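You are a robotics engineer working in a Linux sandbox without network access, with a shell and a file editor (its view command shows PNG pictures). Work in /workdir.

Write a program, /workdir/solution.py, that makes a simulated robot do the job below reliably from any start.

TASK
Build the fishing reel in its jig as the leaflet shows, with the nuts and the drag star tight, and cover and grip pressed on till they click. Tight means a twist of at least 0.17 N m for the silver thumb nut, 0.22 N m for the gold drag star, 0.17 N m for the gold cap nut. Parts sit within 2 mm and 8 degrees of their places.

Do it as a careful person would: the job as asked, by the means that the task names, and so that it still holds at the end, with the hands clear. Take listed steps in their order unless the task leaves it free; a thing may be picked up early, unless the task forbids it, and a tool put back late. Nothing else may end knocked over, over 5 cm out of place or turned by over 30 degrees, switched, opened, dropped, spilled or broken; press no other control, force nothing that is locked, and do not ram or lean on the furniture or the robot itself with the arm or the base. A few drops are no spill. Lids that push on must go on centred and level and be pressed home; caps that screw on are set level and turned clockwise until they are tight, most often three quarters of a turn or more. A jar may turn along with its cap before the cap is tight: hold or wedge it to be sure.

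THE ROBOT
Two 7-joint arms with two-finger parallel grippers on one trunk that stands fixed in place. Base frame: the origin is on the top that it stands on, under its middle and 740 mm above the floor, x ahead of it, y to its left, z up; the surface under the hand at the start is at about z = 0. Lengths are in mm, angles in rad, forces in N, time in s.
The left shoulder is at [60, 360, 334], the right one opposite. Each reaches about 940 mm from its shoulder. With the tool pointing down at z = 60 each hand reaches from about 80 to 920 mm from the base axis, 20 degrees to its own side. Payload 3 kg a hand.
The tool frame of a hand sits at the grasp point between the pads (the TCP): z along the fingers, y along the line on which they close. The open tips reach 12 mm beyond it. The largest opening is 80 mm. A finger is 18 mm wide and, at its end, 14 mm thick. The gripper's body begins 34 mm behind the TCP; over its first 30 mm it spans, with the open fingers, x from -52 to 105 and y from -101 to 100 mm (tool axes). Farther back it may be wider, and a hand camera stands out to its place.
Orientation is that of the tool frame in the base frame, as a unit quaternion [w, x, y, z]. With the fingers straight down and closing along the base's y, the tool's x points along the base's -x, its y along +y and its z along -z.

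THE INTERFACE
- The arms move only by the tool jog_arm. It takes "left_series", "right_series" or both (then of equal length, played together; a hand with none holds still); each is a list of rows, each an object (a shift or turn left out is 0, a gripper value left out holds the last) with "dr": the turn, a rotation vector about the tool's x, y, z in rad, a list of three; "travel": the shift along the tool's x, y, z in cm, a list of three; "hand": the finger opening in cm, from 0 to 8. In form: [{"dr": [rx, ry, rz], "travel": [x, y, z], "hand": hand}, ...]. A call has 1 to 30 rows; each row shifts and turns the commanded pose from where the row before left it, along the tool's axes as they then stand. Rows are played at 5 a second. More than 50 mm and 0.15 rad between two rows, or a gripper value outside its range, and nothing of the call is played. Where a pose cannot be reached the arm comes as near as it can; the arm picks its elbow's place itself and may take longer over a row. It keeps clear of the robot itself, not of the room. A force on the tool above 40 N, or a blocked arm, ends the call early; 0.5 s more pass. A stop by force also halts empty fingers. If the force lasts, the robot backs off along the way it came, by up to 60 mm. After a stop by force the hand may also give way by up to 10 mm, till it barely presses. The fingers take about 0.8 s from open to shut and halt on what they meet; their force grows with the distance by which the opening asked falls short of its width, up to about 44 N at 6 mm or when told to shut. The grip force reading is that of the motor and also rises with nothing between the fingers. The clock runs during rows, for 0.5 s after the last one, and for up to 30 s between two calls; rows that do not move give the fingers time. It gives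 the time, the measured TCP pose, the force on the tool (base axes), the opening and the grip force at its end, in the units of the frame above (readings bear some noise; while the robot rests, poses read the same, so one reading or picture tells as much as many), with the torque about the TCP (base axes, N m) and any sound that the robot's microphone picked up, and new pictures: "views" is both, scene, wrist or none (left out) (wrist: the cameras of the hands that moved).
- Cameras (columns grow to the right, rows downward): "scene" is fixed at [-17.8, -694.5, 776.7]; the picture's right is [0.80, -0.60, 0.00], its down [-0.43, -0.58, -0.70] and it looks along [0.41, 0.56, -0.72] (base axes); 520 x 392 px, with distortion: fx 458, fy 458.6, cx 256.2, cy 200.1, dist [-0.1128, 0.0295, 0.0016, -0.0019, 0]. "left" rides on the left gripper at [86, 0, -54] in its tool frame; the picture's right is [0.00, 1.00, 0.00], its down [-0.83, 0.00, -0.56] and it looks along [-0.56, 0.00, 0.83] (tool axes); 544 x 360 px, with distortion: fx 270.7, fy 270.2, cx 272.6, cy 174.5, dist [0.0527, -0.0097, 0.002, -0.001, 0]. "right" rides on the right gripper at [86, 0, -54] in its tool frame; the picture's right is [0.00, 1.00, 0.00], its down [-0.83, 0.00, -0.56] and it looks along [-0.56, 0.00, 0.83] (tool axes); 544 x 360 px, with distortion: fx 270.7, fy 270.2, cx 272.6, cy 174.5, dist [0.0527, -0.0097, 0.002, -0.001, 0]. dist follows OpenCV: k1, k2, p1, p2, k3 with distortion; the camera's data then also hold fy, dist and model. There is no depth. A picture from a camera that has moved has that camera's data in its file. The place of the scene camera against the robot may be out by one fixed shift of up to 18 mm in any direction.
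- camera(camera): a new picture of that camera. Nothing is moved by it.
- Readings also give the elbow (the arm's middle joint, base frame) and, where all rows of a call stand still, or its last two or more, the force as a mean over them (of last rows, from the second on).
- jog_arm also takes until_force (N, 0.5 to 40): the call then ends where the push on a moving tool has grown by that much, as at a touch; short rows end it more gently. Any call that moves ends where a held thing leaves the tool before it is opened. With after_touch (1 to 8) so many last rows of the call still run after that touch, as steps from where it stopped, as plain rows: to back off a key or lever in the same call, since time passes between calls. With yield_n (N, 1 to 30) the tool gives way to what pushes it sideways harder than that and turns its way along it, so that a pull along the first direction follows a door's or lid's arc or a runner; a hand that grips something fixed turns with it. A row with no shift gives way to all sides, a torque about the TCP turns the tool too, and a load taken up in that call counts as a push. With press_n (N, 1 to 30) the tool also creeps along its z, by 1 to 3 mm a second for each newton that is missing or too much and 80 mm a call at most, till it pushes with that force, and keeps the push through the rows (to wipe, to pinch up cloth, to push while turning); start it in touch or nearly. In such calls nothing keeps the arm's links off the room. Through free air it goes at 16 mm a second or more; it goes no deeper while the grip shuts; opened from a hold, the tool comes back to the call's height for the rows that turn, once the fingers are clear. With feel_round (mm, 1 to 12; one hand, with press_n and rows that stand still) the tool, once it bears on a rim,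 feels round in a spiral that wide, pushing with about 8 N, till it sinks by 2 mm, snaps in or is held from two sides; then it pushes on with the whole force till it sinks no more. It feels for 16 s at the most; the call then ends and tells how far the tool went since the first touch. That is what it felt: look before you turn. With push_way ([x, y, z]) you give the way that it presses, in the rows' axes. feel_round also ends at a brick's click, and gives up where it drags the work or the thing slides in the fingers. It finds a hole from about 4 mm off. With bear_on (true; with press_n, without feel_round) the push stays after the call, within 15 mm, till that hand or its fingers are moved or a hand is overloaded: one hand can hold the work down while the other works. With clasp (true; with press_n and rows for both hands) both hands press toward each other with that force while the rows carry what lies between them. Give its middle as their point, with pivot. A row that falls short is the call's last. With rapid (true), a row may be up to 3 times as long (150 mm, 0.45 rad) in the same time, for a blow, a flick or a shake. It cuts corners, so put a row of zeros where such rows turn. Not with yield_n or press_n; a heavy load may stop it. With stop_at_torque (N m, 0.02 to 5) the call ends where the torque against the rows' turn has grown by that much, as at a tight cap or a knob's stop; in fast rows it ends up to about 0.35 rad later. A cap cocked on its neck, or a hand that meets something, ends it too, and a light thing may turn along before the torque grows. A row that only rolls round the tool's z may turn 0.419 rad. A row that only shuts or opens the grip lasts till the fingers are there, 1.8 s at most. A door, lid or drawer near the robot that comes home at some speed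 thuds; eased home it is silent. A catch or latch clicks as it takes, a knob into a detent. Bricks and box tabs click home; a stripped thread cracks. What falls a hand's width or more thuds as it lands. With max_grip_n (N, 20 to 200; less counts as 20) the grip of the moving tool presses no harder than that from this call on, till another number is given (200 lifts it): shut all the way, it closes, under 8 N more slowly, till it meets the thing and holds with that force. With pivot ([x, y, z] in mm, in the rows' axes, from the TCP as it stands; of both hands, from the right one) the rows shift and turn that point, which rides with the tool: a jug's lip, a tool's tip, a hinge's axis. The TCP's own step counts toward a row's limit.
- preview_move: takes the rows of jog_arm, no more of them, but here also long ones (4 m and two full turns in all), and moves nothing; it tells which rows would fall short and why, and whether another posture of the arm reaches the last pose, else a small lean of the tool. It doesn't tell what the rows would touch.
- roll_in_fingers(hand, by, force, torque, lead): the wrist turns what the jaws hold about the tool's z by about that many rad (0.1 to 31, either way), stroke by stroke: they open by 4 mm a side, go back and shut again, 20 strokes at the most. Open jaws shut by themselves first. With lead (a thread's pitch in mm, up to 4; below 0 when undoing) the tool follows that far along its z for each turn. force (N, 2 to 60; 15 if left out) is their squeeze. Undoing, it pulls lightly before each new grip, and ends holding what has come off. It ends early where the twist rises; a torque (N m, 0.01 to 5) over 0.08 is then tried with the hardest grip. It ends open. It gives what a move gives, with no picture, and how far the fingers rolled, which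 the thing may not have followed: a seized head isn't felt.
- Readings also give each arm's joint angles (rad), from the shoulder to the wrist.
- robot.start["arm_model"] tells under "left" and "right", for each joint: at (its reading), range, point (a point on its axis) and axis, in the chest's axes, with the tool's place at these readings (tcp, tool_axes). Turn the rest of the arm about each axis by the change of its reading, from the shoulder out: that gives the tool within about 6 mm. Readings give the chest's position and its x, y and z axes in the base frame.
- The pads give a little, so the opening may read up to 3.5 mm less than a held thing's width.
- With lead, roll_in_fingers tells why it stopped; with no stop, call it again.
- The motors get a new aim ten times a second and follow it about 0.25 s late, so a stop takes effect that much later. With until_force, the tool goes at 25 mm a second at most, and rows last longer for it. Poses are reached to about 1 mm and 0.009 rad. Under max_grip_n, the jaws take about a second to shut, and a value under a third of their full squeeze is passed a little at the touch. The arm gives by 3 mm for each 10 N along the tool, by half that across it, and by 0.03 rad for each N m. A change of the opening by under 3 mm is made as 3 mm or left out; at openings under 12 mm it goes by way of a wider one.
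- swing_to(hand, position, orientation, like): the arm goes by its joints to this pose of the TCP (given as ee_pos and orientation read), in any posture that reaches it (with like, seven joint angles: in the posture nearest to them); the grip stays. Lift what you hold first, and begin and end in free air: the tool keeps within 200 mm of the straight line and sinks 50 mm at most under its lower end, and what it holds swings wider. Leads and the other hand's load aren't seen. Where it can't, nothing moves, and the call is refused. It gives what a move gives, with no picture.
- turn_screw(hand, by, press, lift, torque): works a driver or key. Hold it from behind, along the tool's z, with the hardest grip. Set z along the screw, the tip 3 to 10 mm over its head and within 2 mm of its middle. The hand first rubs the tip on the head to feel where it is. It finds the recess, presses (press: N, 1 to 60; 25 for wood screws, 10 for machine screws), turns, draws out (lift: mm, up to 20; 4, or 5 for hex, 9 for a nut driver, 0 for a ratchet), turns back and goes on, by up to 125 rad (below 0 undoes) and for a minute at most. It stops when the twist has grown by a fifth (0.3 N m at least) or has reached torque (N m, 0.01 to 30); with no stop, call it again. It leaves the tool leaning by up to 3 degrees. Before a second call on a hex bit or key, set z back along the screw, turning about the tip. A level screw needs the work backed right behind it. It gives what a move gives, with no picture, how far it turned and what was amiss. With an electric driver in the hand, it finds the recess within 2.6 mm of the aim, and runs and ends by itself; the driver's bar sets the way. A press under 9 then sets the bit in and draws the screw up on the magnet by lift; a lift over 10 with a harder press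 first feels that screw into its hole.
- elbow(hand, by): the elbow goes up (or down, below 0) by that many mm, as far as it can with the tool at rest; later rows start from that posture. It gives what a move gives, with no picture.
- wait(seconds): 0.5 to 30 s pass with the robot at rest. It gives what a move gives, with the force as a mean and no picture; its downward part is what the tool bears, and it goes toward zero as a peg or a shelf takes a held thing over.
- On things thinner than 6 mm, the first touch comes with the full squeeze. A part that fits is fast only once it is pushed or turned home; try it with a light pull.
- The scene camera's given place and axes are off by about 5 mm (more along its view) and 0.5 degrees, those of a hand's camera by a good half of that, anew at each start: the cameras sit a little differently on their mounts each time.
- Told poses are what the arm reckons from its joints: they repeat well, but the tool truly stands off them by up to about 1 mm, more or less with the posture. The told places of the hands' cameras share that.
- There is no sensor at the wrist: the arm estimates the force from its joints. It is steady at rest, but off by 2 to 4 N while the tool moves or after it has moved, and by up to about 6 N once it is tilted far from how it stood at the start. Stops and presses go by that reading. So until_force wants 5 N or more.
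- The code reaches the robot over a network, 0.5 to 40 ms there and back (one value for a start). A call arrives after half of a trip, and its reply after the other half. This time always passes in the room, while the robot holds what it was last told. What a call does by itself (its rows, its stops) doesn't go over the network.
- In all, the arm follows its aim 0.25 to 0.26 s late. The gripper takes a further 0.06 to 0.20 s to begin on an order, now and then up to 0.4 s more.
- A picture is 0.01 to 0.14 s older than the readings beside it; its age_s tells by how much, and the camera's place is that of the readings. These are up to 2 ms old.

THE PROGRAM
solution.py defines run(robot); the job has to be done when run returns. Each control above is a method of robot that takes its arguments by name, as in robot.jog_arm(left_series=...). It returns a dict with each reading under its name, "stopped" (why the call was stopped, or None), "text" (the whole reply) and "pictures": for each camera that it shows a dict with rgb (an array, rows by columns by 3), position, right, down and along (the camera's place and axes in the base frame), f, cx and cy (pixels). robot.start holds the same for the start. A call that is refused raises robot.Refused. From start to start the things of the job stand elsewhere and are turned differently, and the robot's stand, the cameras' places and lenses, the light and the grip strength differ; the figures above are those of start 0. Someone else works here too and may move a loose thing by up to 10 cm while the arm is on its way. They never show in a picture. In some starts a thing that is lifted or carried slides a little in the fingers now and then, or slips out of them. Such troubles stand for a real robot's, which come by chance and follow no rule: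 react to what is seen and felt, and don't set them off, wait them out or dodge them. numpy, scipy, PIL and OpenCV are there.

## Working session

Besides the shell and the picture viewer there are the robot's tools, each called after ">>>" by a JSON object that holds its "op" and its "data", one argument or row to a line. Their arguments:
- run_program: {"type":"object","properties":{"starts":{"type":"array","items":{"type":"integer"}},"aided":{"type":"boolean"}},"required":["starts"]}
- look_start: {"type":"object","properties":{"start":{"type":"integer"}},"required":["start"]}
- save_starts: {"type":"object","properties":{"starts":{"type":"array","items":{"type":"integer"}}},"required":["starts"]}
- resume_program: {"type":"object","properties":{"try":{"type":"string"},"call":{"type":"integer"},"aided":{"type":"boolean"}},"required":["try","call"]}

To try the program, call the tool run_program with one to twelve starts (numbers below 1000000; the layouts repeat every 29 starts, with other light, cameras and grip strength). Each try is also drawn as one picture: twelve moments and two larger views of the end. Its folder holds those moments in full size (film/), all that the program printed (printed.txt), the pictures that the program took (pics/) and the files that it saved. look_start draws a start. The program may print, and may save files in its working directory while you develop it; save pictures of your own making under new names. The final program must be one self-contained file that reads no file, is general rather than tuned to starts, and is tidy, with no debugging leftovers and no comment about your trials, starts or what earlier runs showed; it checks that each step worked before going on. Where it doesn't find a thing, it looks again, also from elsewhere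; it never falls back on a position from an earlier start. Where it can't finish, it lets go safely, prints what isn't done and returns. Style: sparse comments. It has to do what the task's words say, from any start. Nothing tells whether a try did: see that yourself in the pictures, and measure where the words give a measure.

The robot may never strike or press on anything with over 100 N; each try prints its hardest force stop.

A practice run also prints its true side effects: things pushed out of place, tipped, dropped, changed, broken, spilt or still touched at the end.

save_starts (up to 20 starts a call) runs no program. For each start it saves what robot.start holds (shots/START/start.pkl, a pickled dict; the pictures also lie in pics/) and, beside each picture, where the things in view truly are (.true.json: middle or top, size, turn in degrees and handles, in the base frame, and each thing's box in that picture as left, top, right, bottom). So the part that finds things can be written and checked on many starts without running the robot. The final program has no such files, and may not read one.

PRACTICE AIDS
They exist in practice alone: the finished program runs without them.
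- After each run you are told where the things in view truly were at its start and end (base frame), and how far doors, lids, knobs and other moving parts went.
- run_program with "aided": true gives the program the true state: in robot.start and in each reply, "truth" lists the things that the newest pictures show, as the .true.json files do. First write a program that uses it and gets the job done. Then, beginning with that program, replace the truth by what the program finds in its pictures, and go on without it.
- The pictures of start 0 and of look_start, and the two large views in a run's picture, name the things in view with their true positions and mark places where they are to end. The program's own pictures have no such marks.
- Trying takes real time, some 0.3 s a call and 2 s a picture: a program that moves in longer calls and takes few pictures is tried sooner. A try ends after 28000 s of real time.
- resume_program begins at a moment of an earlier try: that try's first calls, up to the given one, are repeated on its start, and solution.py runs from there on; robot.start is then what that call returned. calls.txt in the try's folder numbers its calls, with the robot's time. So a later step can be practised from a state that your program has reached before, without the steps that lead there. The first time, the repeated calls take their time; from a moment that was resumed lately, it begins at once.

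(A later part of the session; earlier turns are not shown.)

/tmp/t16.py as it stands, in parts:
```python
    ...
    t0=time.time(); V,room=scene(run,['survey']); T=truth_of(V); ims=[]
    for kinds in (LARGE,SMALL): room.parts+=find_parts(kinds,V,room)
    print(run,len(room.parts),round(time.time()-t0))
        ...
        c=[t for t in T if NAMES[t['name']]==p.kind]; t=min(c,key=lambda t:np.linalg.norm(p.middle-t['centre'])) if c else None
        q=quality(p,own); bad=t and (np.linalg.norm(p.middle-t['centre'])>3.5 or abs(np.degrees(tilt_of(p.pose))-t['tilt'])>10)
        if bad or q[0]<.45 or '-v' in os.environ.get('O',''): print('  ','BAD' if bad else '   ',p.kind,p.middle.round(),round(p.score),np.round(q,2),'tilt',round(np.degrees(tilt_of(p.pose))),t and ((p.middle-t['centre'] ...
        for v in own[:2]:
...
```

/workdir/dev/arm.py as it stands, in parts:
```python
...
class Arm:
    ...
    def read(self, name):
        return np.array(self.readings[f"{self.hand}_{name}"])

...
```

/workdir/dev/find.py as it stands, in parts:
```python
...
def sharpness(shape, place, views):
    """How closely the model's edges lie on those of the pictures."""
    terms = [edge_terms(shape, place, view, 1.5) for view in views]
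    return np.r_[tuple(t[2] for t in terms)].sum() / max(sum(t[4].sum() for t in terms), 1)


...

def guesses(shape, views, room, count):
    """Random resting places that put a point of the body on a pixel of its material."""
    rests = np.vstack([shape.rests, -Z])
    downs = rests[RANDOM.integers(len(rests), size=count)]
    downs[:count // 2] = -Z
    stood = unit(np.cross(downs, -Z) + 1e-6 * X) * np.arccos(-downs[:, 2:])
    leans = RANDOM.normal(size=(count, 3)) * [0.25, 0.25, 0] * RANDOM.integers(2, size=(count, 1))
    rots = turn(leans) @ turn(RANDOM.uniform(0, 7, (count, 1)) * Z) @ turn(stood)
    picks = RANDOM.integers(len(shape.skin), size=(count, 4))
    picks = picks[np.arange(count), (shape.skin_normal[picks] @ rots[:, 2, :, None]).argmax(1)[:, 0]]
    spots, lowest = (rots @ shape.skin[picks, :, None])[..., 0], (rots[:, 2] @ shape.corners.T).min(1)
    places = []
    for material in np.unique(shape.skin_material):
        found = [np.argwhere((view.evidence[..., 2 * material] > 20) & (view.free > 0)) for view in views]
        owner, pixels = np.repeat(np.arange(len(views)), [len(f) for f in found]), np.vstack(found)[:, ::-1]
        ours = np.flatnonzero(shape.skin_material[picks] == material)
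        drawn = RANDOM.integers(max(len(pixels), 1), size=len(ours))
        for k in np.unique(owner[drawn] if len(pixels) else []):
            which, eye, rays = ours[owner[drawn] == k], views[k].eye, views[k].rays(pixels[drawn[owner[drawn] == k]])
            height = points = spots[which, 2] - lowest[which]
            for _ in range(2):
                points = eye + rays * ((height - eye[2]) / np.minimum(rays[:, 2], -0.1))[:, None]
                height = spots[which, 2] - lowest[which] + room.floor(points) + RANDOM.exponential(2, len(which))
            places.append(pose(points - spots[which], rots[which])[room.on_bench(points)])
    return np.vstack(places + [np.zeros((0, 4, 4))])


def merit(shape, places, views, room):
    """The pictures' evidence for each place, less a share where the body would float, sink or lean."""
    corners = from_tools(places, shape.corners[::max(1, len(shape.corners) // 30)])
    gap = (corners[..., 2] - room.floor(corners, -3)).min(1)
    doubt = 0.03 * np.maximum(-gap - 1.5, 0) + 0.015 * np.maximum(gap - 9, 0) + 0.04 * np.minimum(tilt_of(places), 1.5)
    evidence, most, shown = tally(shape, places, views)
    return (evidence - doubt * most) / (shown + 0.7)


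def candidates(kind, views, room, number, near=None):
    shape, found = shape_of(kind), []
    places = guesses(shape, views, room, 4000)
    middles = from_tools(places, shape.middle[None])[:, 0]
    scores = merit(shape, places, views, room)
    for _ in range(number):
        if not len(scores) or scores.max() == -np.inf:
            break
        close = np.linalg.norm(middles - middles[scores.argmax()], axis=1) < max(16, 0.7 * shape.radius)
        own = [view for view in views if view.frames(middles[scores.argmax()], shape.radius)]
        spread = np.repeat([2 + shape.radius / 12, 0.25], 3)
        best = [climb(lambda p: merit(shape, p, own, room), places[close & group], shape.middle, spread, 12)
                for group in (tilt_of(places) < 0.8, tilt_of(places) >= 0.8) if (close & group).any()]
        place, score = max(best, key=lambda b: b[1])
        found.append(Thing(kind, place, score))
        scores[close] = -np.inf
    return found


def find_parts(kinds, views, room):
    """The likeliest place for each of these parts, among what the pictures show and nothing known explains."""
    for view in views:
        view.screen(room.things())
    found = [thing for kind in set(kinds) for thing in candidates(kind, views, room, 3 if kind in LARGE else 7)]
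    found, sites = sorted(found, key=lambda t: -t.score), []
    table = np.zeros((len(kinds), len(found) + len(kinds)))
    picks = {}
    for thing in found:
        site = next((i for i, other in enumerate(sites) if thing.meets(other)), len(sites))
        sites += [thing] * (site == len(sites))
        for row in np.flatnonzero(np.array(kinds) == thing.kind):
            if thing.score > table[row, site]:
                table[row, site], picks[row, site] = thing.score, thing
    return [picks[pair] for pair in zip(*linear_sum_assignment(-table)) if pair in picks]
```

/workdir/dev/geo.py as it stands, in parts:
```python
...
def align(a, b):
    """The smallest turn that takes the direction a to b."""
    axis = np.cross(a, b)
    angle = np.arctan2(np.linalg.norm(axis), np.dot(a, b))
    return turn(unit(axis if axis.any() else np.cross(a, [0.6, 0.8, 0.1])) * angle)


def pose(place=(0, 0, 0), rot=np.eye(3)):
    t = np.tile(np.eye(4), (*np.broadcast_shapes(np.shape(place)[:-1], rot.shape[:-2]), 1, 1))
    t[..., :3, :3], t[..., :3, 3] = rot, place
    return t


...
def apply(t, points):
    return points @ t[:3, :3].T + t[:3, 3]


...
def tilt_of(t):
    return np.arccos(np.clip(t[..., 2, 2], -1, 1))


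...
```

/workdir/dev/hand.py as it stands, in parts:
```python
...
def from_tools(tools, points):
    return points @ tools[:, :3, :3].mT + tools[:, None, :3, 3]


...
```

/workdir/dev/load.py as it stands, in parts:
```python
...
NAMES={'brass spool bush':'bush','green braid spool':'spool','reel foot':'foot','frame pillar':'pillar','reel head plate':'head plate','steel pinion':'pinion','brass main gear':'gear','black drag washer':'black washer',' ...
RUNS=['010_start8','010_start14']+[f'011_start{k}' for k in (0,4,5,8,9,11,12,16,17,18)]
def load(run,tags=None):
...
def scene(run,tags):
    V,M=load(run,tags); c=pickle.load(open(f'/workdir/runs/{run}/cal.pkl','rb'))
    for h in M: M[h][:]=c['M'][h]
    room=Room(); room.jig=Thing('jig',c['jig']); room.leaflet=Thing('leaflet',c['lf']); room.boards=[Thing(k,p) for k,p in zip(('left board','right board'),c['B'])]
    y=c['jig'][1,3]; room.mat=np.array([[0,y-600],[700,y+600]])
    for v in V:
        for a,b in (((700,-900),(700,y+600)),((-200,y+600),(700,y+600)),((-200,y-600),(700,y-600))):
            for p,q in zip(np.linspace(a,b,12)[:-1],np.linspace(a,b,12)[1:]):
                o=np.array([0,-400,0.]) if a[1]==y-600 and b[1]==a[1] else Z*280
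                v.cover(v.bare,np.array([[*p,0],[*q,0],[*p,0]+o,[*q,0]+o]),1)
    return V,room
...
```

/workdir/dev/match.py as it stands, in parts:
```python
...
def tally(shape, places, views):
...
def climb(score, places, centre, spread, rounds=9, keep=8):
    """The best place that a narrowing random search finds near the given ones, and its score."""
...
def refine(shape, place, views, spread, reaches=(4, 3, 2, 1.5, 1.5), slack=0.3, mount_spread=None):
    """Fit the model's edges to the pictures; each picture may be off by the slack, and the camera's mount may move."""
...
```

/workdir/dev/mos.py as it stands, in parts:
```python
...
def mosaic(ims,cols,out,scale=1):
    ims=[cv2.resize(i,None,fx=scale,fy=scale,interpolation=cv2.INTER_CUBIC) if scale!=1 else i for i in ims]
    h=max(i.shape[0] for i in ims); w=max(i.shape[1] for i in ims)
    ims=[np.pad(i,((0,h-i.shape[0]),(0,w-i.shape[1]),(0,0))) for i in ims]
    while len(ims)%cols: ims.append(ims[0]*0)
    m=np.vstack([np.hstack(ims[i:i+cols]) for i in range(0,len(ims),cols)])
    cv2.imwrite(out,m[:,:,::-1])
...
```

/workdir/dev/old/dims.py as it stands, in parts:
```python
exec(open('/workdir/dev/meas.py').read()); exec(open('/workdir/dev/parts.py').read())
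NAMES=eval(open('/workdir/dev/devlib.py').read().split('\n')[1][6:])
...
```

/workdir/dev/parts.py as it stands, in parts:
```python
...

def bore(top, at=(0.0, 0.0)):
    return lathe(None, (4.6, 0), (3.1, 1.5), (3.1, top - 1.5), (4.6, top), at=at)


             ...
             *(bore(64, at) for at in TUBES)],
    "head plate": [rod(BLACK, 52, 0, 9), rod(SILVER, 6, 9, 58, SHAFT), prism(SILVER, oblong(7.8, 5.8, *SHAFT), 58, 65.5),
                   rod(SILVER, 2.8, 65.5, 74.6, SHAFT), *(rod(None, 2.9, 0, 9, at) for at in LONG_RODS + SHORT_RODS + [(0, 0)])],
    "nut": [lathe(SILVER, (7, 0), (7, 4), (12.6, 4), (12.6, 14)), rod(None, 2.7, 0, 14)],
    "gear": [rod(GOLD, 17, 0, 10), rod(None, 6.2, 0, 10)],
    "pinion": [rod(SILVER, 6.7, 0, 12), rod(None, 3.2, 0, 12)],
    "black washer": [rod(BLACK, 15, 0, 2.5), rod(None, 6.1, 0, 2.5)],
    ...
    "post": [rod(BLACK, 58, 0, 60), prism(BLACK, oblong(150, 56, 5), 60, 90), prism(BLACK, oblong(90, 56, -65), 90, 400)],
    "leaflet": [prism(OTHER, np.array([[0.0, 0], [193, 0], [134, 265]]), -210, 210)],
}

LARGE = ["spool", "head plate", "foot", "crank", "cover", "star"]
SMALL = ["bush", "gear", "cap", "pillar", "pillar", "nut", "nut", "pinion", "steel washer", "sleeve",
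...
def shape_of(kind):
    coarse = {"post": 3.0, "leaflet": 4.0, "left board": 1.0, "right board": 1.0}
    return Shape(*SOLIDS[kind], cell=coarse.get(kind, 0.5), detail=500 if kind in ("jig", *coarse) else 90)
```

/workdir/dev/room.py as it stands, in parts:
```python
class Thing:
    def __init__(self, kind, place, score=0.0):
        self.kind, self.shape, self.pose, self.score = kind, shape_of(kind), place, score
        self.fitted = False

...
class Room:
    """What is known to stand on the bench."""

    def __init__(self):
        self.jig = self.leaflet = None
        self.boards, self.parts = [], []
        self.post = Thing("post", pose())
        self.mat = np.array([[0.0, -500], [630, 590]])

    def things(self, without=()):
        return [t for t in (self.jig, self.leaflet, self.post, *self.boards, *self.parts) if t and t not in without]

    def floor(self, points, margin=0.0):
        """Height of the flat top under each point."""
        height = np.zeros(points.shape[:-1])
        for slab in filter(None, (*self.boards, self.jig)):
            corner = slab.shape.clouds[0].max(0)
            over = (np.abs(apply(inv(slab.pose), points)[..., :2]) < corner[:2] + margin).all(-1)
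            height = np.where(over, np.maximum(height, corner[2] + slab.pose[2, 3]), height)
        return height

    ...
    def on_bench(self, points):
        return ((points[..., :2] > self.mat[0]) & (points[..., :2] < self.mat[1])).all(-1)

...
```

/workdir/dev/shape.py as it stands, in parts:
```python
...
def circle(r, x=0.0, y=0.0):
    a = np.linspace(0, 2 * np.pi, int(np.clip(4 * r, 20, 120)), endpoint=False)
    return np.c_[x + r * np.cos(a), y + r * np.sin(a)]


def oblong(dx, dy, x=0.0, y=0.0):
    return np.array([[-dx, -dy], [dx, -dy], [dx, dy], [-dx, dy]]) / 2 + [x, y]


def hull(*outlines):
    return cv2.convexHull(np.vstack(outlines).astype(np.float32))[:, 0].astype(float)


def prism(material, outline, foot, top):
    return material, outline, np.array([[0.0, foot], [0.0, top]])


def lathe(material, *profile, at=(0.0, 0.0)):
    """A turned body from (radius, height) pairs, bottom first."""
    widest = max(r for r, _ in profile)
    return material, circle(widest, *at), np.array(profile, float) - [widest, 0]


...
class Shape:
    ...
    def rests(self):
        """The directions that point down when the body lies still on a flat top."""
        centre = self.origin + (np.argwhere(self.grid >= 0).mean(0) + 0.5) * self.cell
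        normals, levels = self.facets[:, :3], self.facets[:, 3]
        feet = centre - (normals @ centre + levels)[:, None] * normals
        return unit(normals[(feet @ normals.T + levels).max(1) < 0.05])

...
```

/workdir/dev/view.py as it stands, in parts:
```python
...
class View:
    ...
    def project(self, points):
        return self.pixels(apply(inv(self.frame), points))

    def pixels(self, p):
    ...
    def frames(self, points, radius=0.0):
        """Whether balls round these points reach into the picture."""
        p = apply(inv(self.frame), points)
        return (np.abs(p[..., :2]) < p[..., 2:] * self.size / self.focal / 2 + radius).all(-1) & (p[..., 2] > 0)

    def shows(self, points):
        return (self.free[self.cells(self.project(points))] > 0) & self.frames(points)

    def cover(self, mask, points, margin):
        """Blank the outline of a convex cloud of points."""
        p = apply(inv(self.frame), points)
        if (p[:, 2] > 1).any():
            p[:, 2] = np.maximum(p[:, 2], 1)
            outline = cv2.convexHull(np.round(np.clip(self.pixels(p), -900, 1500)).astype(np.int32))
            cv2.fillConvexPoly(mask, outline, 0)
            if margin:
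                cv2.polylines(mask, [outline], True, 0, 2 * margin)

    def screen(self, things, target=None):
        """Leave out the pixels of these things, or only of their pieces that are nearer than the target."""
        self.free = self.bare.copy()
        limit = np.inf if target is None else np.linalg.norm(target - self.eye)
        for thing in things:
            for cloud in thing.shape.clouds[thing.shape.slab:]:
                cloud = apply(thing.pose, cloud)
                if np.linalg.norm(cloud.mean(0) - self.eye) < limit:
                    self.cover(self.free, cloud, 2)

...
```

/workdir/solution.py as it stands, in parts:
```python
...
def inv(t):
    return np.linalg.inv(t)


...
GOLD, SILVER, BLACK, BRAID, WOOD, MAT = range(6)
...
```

View /tmp/m.png

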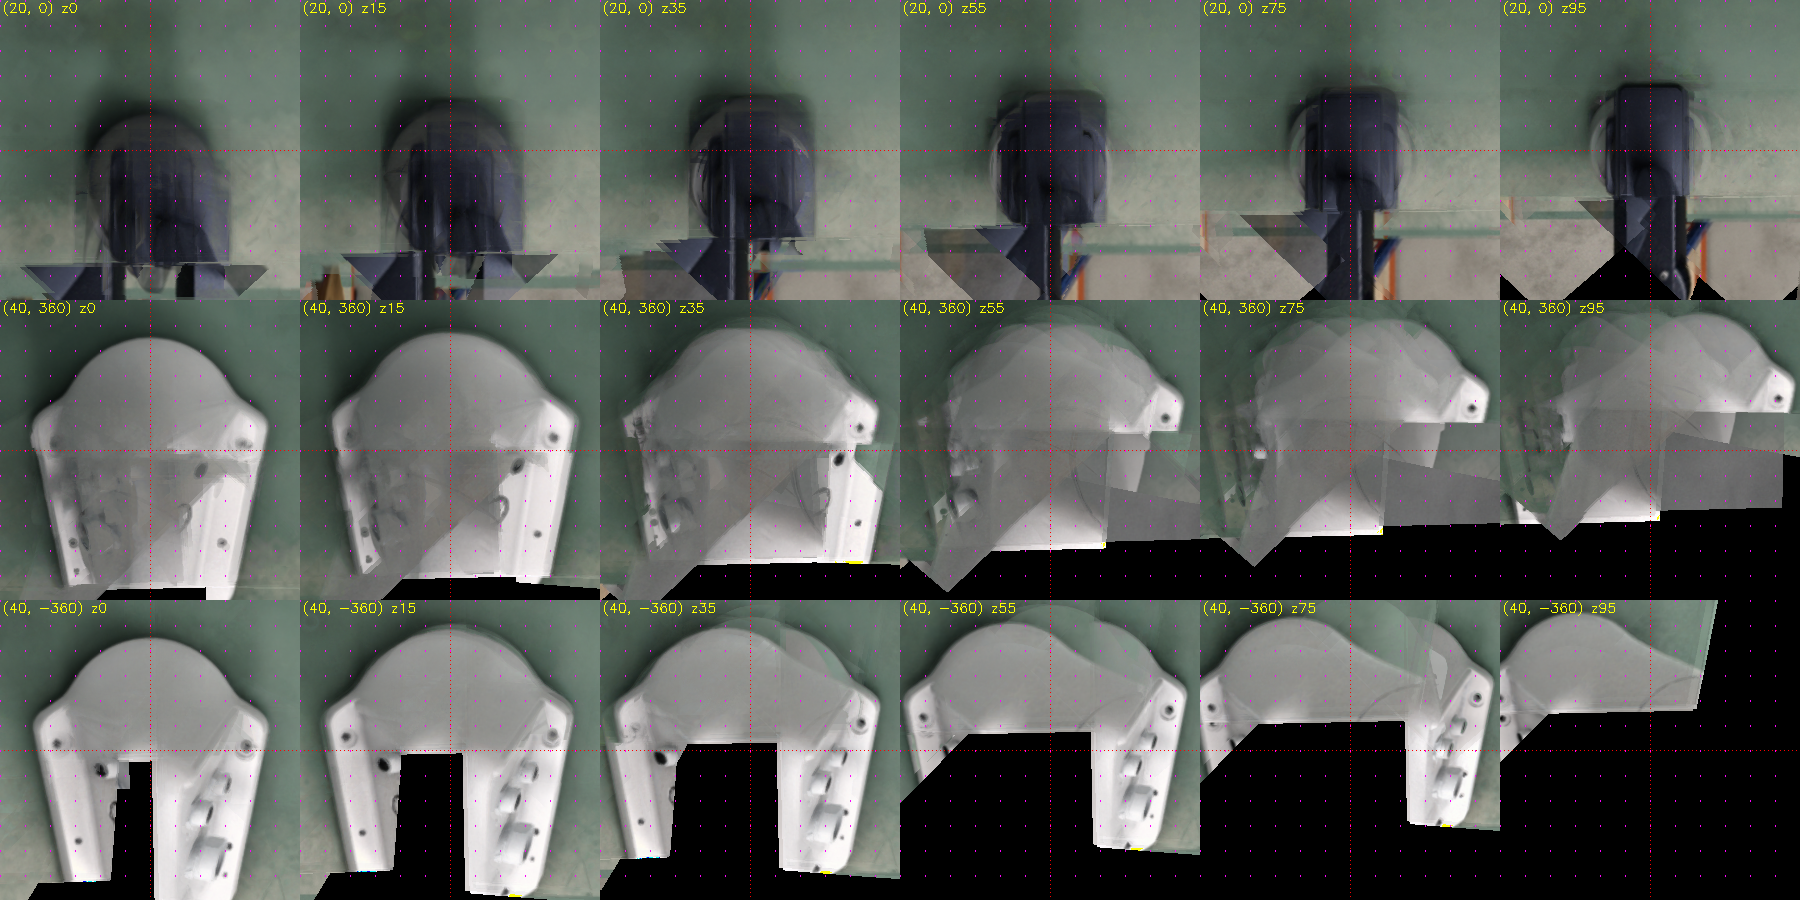

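```bash
cd /workdir/dev; python3 - <<'E'
s=open('parts.py').read()
i=s.index('    "post"'); j=s.index('    "leaflet"')
s=s[:i]+'''    "post": [rod(BLACK, 51, 0, 75), prism(BLACK, oblong(112, 60, 20), 75, 108), prism(BLACK, oblong(90, 56, -55), 100, 400)],
    "arm base": [prism(OTHER, hull(circle(72), oblong(26, 192, -8), oblong(2, 136, -140)), 0, 27),
                 prism(OTHER, hull(circle(66), oblong(40, 160, -30), oblong(2, 130, -140)), 27, 80)],
'''+s[j:]
s=s.replace('coarse = {"post": 3.0,','coarse = {"post": 3.0, "arm base": 3.0,')
open('parts.py','w').write(s)
s=open('room.py').read()
s=s.replace('''    def __init__(self):
''','''    def __init__(self, shoulders):
''')
s=s.replace('''        self.post = Thing("post", pose())
''','''        self.trunk = [Thing("post", pose()), *(Thing("arm base", pose(p * [1, 1, 0])) for p in shoulders)]
''')
s=s.replace("self.leaflet, self.post, *self.boards","self.leaflet, *self.trunk, *self.boards")
open('room.py','w').write(s)
s=open('view.py').read()
i=s.index('        p = apply(inv(self.frame), points)\n        if (p'); j=s.index('            cv2.fillConvex')
s=s[:i]+'''        p = apply(inv(self.frame), points)
        if not self.frames(points).all():
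            ends = p[::max(1, len(p) // 8)]
            p = np.vstack([p, np.linspace(ends[:, None], ends[None], 25).reshape(-1, 3)])
        p = p[p[:, 2] > 5]
        if len(p):
            outline = cv2.convexHull(np.round(self.pixels(p)).astype(np.int32))
'''+s[j:]
s=s.replace('''        for thing in things:
            for cloud in thing.shape.clouds[thing.shape.slab:]:''','''        for thing in things:
            if thing.kind.endswith("board") or not self.frames(thing.middle, 1.5 * thing.shape.radius):
                continue
            for cloud in thing.shape.clouds[thing.shape.slab:]:''')
open('view.py','w').write(s)
s=open('find.py').read()
s=s.replace("size=(count, 4))","size=(count, 24))").replace("(shape.skin_normal[picks] @ rots[:, 2, :, None]).argmax(1)[:, 0]]","np.minimum(shape.skin_normal[picks] @ rots[:, 2, :, None], 0.6).argmax(1)[:, 0]]")
s=s.replace("downs[:count // 2] = -Z","downs[:count // 2] = rests[(rests @ shape.usual).argmax()]")
s=s.replace("rests = np.vstack([shape.rests, -Z])","rests = np.vstack([shape.rests, -Z])")
s=s.replace("def guesses(shape, views, room, count):","def guesses(shape, usual, views, room, count):").replace("rests[(rests @ shape.usual).argmax()]","usual")
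s=s.replace("    rests = np.vstack([shape.rests, -Z])\n    downs = rests[RANDOM.integers(len(rests), size=count)]","    downs = shape.rests[RANDOM.integers(len(shape.rests), size=count)]")
s=s.replace("guesses(shape, views, room, 4000)",'guesses(shape, X if kind == "foot" else -Z, views, room, 4000)')
s=s.replace("3 if kind in LARGE else 7","3 if kind in LARGE else 8")
open('find.py','w').write(s)
s=open('load.py').read()
s=s.replace("room=Room();","room=Room(np.array([[60,360,334.],[60,-360,334]]));")
open('load.py','w').write(s)
E
sed -i 's/for kinds in (LARGE,SMALL)/for kinds in [[k] for k in LARGE]+[SMALL]/' /tmp/t16.py
export OMP_NUM_THREADS=1 OPENBLAS_NUM_THREADS=1; python3 /tmp/t16.py 1 2 3 4 11 > /tmp/a.txt & python3 /tmp/t16.py 5 6 7 8 9 10 > /tmp/b.txt; wait; cat /tmp/a.txt /tmp/b.txt
```

```text
010_start14 19 55
   BAD head plate [382. 261.  51.] 5459 [0.67 4.78] tilt 6 (array([0.9, 1.9, 3.1]), 0)
   BAD star [174. -98.   7.] 1388 [0.77 5.36] tilt 1 (array([1.4, 3.3, 1.2]), 0)
       pillar [265. 301.  42.] 180 [0.34 5.53] tilt 1 (array([-0.3, -0.8,  0.2]), 0)
011_start0 19 42
   BAD cap [ 234. -306.   11.] 538 [0.76 6.  ] tilt 7 (array([ 0.8,  0.9, -0.9]), 26)
       pillar [267. 254.  42.] 205 [0.44 4.77] tilt 0 (array([-0.2, -0.7,  0.2]), 0)
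       pillar [262. 200.  42.] 127 [0.25 5.56] tilt 1 (array([-0.4,  0.1,  0.2]), 0)
       black washer [ 350. -139.   20.] 391 [0.44 5.81] tilt 4 (array([0.2, 0.8, 1.3]), 0)
011_start4 19 37
       pillar [282. 205.  44.] 153 [0.33 5.09] tilt 1 (array([-0.5,  0.2,  2. ]), 0)
011_start5 19 34
   BAD star [ 279. -216.   18.] 1285 [0.75 3.34] tilt 1 (array([-1. , -4.1,  2.1]), 0)
       pillar [284. 260.  42.] 208 [0.42 5.88] tilt 2 (array([0.6, 0. , 0.4]), 0)
       pillar [283. 205.  42.] 158 [0.29 5.87] tilt 1 (array([0.4, 0.1, 0.3]), 0)
011_start18 19 36
       pillar [283. 255.  43.] 226 [0.44 5.99] tilt 1 (array([0.2, 0.2, 0.9]), 0)
   BAD pinion [ 211. -120.    8.] 225 [0.71 6.  ] tilt 14 (array([-0.2, -1.3,  2.1]), 0)
       black washer [ 350. -230.   20.] 367 [0.41 6.82] tilt 7 (array([ 0.3, -0.1,  0.6]), 0)
       black washer [350. -90.  19.] 358 [0.4  5.85] tilt 5 (array([0.1, 0.4, 0.2]), 0)
011_start8 19 54
   BAD head plate [584. 446.  47.] 5910 [0.75 3.05] tilt 12 (array([-2.1, -0.2,  8.9]), 0)
   BAD bush [230. 253.   9.] 257 [0.38 6.97] tilt 18 (array([ 0.5,  1.4, -1.7]), 90)
       pillar [283. 310.  42.] 193 [0.44 5.  ] tilt 0 (array([ 0.4, -0.1,  0.2]), 0)
   BAD pillar [221. 398.  39.] 166 [0.28 4.4 ] tilt 18 (array([-61.8,  87.7,  -3.2]), 0)
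       nut [223. 400.   8.] 593 [0. 0.] tilt 2 (array([ 0. , -0.3,  0.6]), 0)
011_start9 19 34
   BAD head plate [393. 177.  52.] 4320 [0.59 4.38] tilt 2 (array([0.4, 0.4, 4.3]), 0)
   BAD pillar [510. -98.  38.] 257 [0.51 2.95] tilt 38 (array([ 226.9, -352.9,   -4.1]), 0)
011_start11 19 36
   BAD head plate [499. 496.  48.] 5241 [0.66 2.83] tilt 1 (array([-0.8,  2.5,  5. ]), 7)
   BAD pillar [ 686. -362.   34.] 119 [0. 0.] tilt 9 (array([ 402.8, -666.7,   -8.3]), 0)
011_start12 19 37
   BAD pillar [  -7. -124.   35.] 194 [0.36 2.92] tilt 33 (array([-290.1, -428.9,   -6.8]), 0)
       black washer [361. -72.  20.] 365 [0.42 5.  ] tilt 2 (array([0.1, 0.8, 1.2]), 0)
       black washer [ 358. -212.   20.] 382 [0.43 7.81] tilt 3 (array([-0. ,  0.9,  0.8]), 0)
011_start16 19 32
       pillar [283. 360.  43.] 233 [0.41 6.  ] tilt 1 (array([-0.5,  0.1,  1.3]), 0)
   BAD pillar [   1. -124.   33.] 176 [0.35 2.77] tilt 32 (array([-281.7, -429. ,   -8.7]), 0)
       black washer [ 350. -181.   20.] 395 [0.45 7.47] tilt 2 (array([-0.2, -0.5,  0.7]), 0)
       black washer [349. -40.  19.] 375 [0.42 4.97] tilt 2 (array([-0.5, -0.4, -0.1]), 0)
011_start17 19 36
       pillar [275. 250.  43.] 201 [0.45 5.42] tilt 1 (array([-0.2,  0.3,  0.9]), 0)
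   BAD pillar [509. 222.  36.] 210 [0.56 2.99] tilt 22 (array([230.8,  26.6,  -5.9]), 0)
```

```bash
cd /workdir/dev; cat > /tmp/t18.py <<'E'
exec(open('/workdir/dev/load.py').read())
ims=[]
for run in (RUNS[3],RUNS[11]):
  V,room=scene(run,['close'])
  for k in ('head plate','cap','nut','pinion','bush','grip','gear','cover'):
    for v in [v for v in V if NAMES[v.s['thing']['name']]==k][1:3]:
        x,y=v.project(np.array(v.s['thing']['centre'])).astype(int); r=100 if k=='head plate' else 50
        ims.append(cv2.resize(np.pad(v.s['rgb'],((r,r),(r,r),(0,0)))[y:y+2*r,x:x+2*r][::-1,::-1],(300,300),interpolation=cv2.INTER_CUBIC))
mosaic(ims,6,'/tmp/m.png')
E
python3 /tmp/t18.py
```

```text
(no output)
```

View /tmp/m.png

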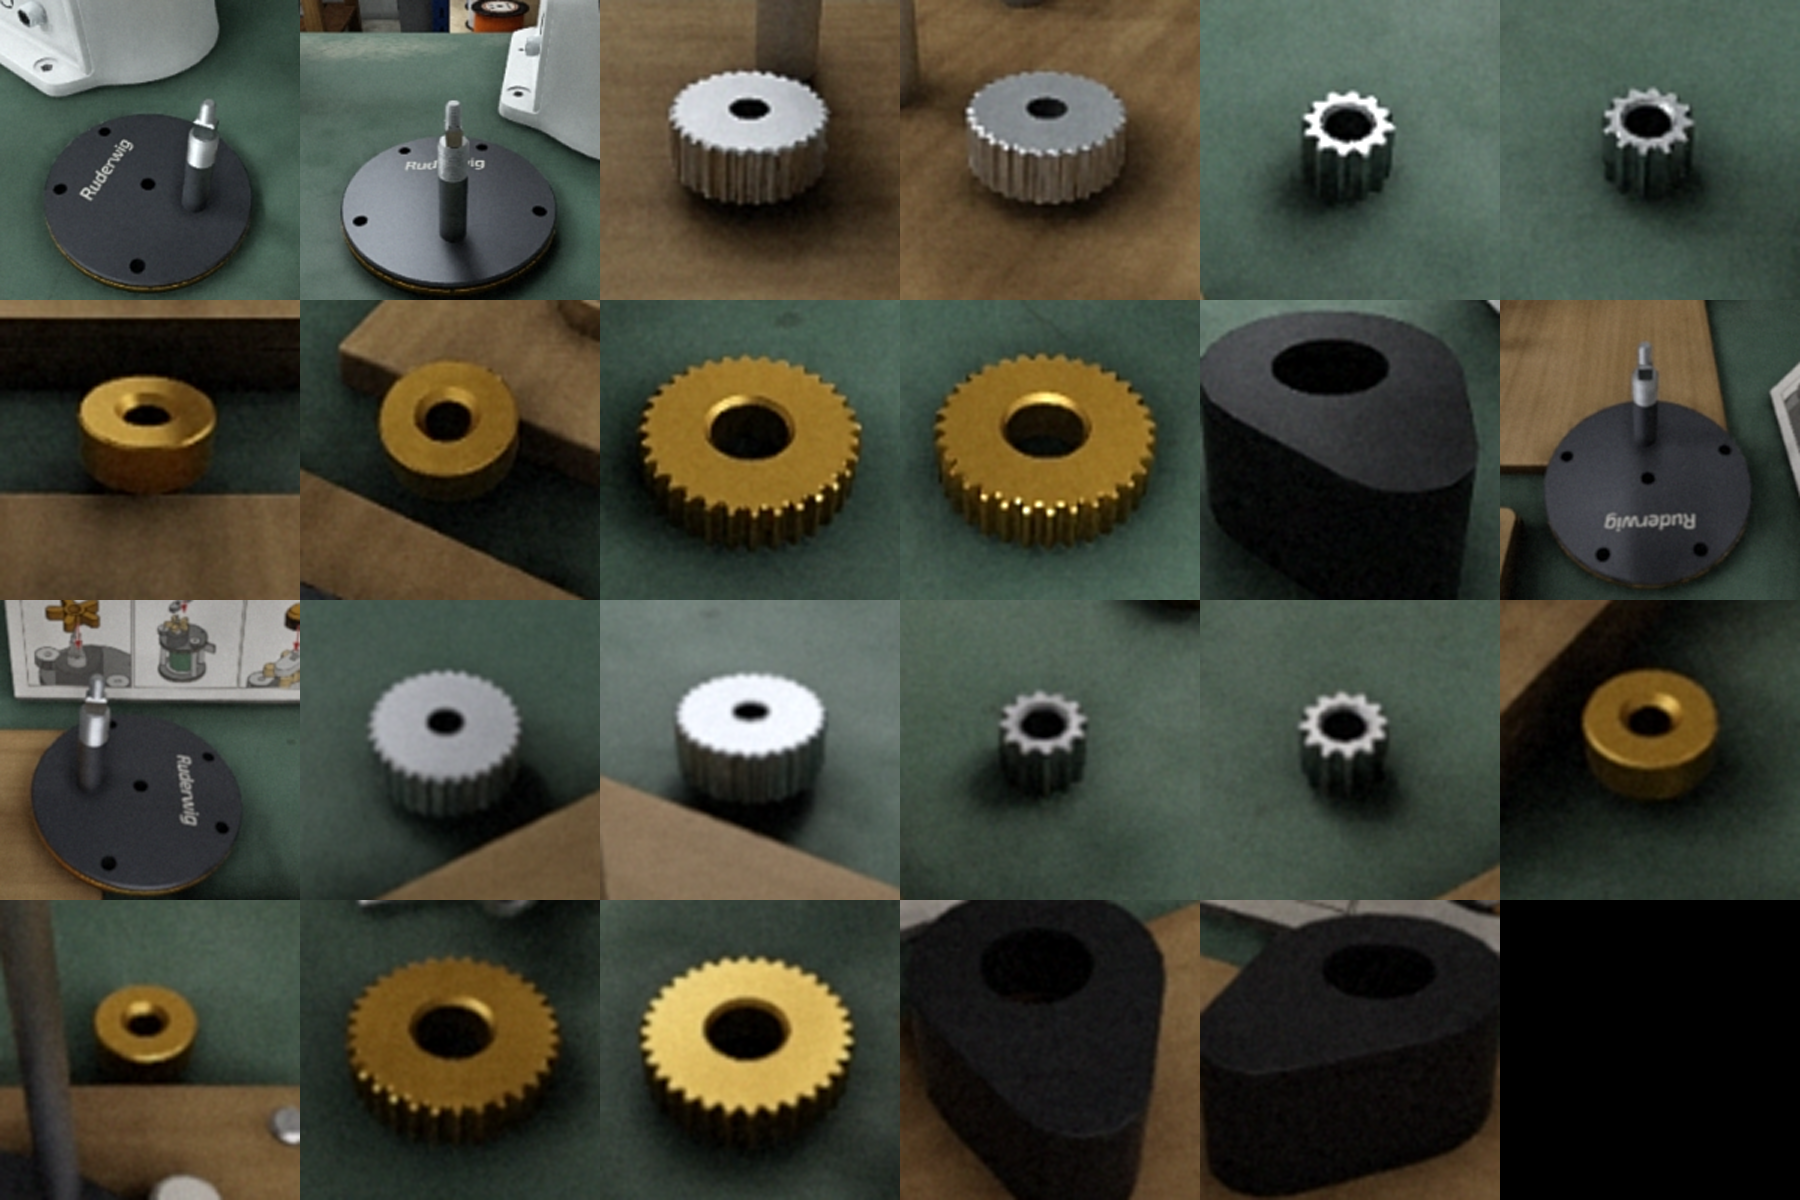

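```bash
cd /workdir/dev; python3 - <<'E'
s=open('parts.py').read()
s=s.replace('''def bore(top, at=(0.0, 0.0)):
    return lathe(None, (4.6, 0), (3.1, 1.5), (3.1, top - 1.5), (4.6, top), at=at)''','''def bore(top, at=(0.0, 0.0), radius=3.1, chamfer=1.5):
    return lathe(None, (radius + chamfer, 0), (radius, chamfer), (radius, top - chamfer), (radius + chamfer, top), at=at)''')
s=s.replace('"head plate": [rod(BLACK, 52, 0, 9), ','"head plate": [rod(BLACK, 52, 0, 9), rod(GOLD, 52, 3.5, 5.5), ')
s=s.replace("rod(GOLD, 17, 0, 10), rod(None, 6.2, 0, 10)","rod(GOLD, 16.7, 0, 10), bore(10, radius=6.2, chamfer=1)")
s=s.replace("rod(SILVER, 6.7, 0, 12), rod(None, 3.2, 0, 12)","rod(SILVER, 6.5, 0, 12), bore(12, radius=3.2, chamfer=1)")
s=s.replace('''LARGE = [''','''SEATS = {"pillar": (0, [(-70, -60, 10), (-70, -5, 10)]), "steel washer": (1, [(-5, 55, 18)]),
         "black washer": (1, [(-5, 125, 18), (-5, -15, 18)])}
LARGE = [''')
open('parts.py','w').write(s)
s=open('find.py').read()
i=s.index('def merit'); j=s.index('def find_parts')
s=s[:i]+'''def merit(kind, places, views, room):
    """The pictures' evidence for each place, less a share where the body would float, sink or lean."""
    shape = shape_of(kind)
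    corners = from_tools(places, shape.corners[::max(1, len(shape.corners) // 30)])
    gap = (corners[..., 2] - room.floor(corners, -3)).min(1)
    lean = np.arccos(np.clip((-places[:, 2, :3] @ np.vstack([shape.rests, -Z]).T).max(1), -1, 1))
    doubt = 0.03 * np.maximum(-gap - 1, 0) + 0.01 * np.maximum(gap - 1, 0) + lean * shape.high[2] / 250
    doubt += 0.02 * np.minimum(tilt_of(places), 1.5) + ~room.on_bench(places[:, :3, 3])
    for seat in room.seats(kind):
        doubt[(np.linalg.norm(places[:, :3, 3] - seat, axis=1) < 4) & (tilt_of(places) < 0.15)] = -0.1
    evidence, most, shown = tally(shape, places, views)
    return (evidence - doubt * most) / (shown + 0.7)


def settle(kind, place, views, slack=0.4):
    """Fit a loose part's edges; one that all but rests on a face is set square on it."""
    shape = shape_of(kind)
    place = refine(shape, place, views, (2, 2, 2, 0.15, 0.15, 0.15), slack=slack)
    down = max(np.vstack([shape.rests, -Z]), key=lambda d: -place[2, :3] @ d)
    if (-place[2, :3] @ down) > np.cos(min(0.1, 1.6 / shape.radius)) and np.abs(down).max() > 0.999:
        middle = apply(place, shape.middle)
        square = pose(middle, align(place[:3, :3] @ down, -Z)) @ pose(-middle) @ place
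        return refine(shape, square, views, (1, 1, 1, 0, 0, 0.1), (2, 1.5, 1.5), slack)
    return place


def candidates(kind, views, room, number):
    shape, found = shape_of(kind), []
    places = np.vstack([guesses(shape, X if kind == "foot" else -Z, views, room, 4000), pose(room.seats(kind))])
    middles = from_tools(places, shape.middle[None])[:, 0]
    scores = merit(kind, places, views, room)
    while len(found) < number and np.isfinite(scores).any():
        close = np.linalg.norm(middles - middles[scores.argmax()], axis=1) < max(16, 0.7 * shape.radius)
        own = [view for view in views if view.frames(middles[scores.argmax()], shape.radius)]
        spread, fits = np.repeat([2 + shape.radius / 12, 0.25], 3), []
        for group in (close & (tilt_of(places) < 0.8), close & (tilt_of(places) >= 0.8)):
            if group.any():
                fits.append(climb(lambda p: merit(kind, p, own, room), places[group], shape.middle, spread, 12))
        for place, score in fits:
            if score > 0.7 * max(f[1] for f in fits):
                place = settle(kind, place, own)
                found.append(Thing(kind, place, merit(kind, place[None], own, room)[0] * (0.3 + sharpness(shape, place, own))))
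        scores[close] = -np.inf
    return found


'''+s[j:]
s=s.replace("    while len(found) < number and np.isfinite(scores).any():\n","    for _ in range(number):\n        if not (scores > 0).any():\n            break\n")
s=s.replace("3 if kind in LARGE else 8","2 if kind in LARGE else 6")
s=s.replace("return np.r_[tuple(t[2] for t in terms)].sum() /","return sum(t[2].sum() for t in terms) /")
open('find.py','w').write(s)
s=open('room.py').read()
s=s.replace('''    def floor(self''','''    def seats(self, kind):
        board, spots = SEATS.get(kind, (0, []))
        return apply(self.boards[board].pose, np.reshape(spots, (-1, 3)))

    def floor(self''')
open('room.py','w').write(s)
E
sed -i 's/q=quality(p,own);/q=(*quality(p,own),sharpness(p.shape,p.pose,own));/; s/>3.5 or/>(5.5 if p.kind=="star" else 2.2) or/; s/tilt.\])>10/tilt'"'"'])>6/; s/q\[0\]<.45/q[0]<.3 or q[2]<.25/' /tmp/t16.py
export OMP_NUM_THREADS=1 OPENBLAS_NUM_THREADS=1; python3 /tmp/t16.py 1 2 3 4 11 > /tmp/a.txt & python3 /tmp/t16.py 5 6 7 8 9 10 > /tmp/b.txt; wait; cat /tmp/a.txt /tmp/b.txt
```

```text
010_start14 19 46
   BAD gear [  52. -234.    6.] 330 [0.54 2.72 0.3 ] tilt 7 (array([-1.6, -0. ,  0.7]), 0)
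       cap [ 476. -314.    9.] 190 [0.68 6.   0.24] tilt 165 None
011_start0 19 38
       spool [347. 353.  58.] 2359 [0.76 7.52 0.24] tilt 0 (array([-0.1,  0.1,  1.6]), 0)
       head plate [381. 201.  46.] 3310 [0.76 7.37 0.22] tilt 0 (array([ 0.7, -0.5, -1.5]), 0)
   BAD bush [ 210. -129.    9.] 252 [0.62 5.   0.32] tilt 7 (array([0.1, 0.2, 1.3]), 0)
   BAD gear [  64. -143.    6.] 275 [0.45 4.   0.28] tilt 11 (array([-0.5,  0.2,  0.9]), 0)
       pillar [262. 200.  41.] 95 [0.25 5.6  0.23] tilt 0 (array([-0.4, -0.3, -0.7]), 0)
   BAD nut [457. 399.  17.] 345 [0.81 7.43 0.3 ] tilt 7 (array([0.5, 0.7, 0.4]), 0)
   BAD nut [220. 289.   9.] 271 [0.68 6.76 0.32] tilt 15 (array([-1. , -0.3,  0. ]), 22)
       grip [346. -91.  15.] 246 [0.51 5.88 0.22] tilt 52 None
011_start4 19 35
       head plate [154. 230.  39.] 3195 [0.76 3.89 0.23] tilt 0 (array([-0.7, -0.2,  0.5]), 0)
   BAD gear [435.  28.   8.] 460 [0.61 2.99 0.39] tilt 5 (array([ 0.1, -0.3,  2.8]), 0)
   BAD pinion [178. -78.   7.] 155 [0.69 4.68 0.41] tilt 9 (array([-0.4, -0.3,  1.4]), 0)
011_start5 19 36
   BAD gear [ 493. -310.    8.] 667 [0.86 4.86 0.35] tilt 5 (array([0. , 0.8, 2.6]), 0)
       pillar [283. 205.  43.] 128 [0.28 5.86 0.31] tilt 0 (array([0.1, 0.1, 0.9]), 0)
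   BAD pinion [ 433. -277.   19.] 131 [0.61 4.   0.4 ] tilt 8 (array([0.4, 0.5, 2.6]), 0)
011_start18 19 36
   BAD head plate [419. 136.  48.] 2446 [0.65 5.52 0.18] tilt 4 (array([0.9, 0.3, 2.9]), 9)
   BAD gear [155.  25.   7.] 613 [0.89 4.   0.29] tilt 10 (array([0.2, 0.4, 1.8]), 0)
   BAD nut [482. 368.   9.] 456 [0.91 4.   0.44] tilt 6 (array([-0. ,  1. ,  2.3]), 0)
   BAD pinion [ 211. -120.    7.] 142 [0.7  6.   0.31] tilt 11 (array([-0.1, -1. ,  1.5]), 0)
011_start8 19 42
   BAD head plate [588. 447.  38.] 3145 [0.79 3.3  0.22] tilt 2 (array([ 2.2,  1.2, -0.1]), 0)
   BAD crank [ 498. -280.   16.] 1235 [0.81 4.57 0.45] tilt 8 (array([-1.1,  0.3,  0.7]), 0)
   BAD gear [ 75. -37.   6.] 361 [0.57 3.57 0.27] tilt 9 (array([ 0.2, -0.2,  1.1]), 0)
       pillar [283. 255.  43.] 107 [0.37 5.99 0.22] tilt 0 (array([ 0.4, -0.5,  0.8]), 0)
011_start9 19 36
   BAD gear [144.  79.   8.] 657 [0.78 4.99 0.4 ] tilt 6 (array([-0.6,  0.5,  2.9]), 0)
011_start11 19 34
       pillar [283. 306.  43.] 123 [0.29 5.81 0.26] tilt 0 (array([0. , 0.6, 0.5]), 0)
   BAD pinion [ 286. -238.   17.] 122 [0.63 4.31 0.32] tilt 11 (array([-0.9,  1.4,  0.9]), 0)
011_start12 19 36
   BAD gear [ 552. -253.    6.] 500 [0.74 4.59 0.27] tilt 8 (array([0.3, 0.6, 1.5]), 0)
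   BAD pinion [ 142. -248.    7.] 95 [0.59 3.53 0.25] tilt 8 (array([0.5, 0.6, 1.3]), 0)
       grip [ 532. -288.   18.] 205 [0.41 2.84 0.22] tilt 127 None
011_start16 19 33
       crank [315. -45.  25.] 846 [0.78 4.98 0.25] tilt 6 (array([-0.9, -1. ,  0.4]), 0)
       pillar [283. 305.  43.] 108 [0.29 4.19 0.32] tilt 0 (array([-0.5, -0.5,  0.9]), 0)
   BAD pinion [337. 182.   8.] 116 [0.67 4.   0.3 ] tilt 0 (array([-0.5, -0.3,  2.4]), 0)
011_start17 19 36
       head plate [397. 164.  47.] 2902 [0.67 7.41 0.23] tilt 0 (array([-0.1, -0.4, -0.6]), 0)
   BAD gear [145.  50.   7.] 568 [0.8  4.83 0.3 ] tilt 8 (array([-0.4,  0.2,  1.6]), 0)
   BAD pillar [503. 136.   6.] 137 [0.6  2.38 0.29] tilt 92 (array([224.6, -59.4, -35.6]), 0)
```

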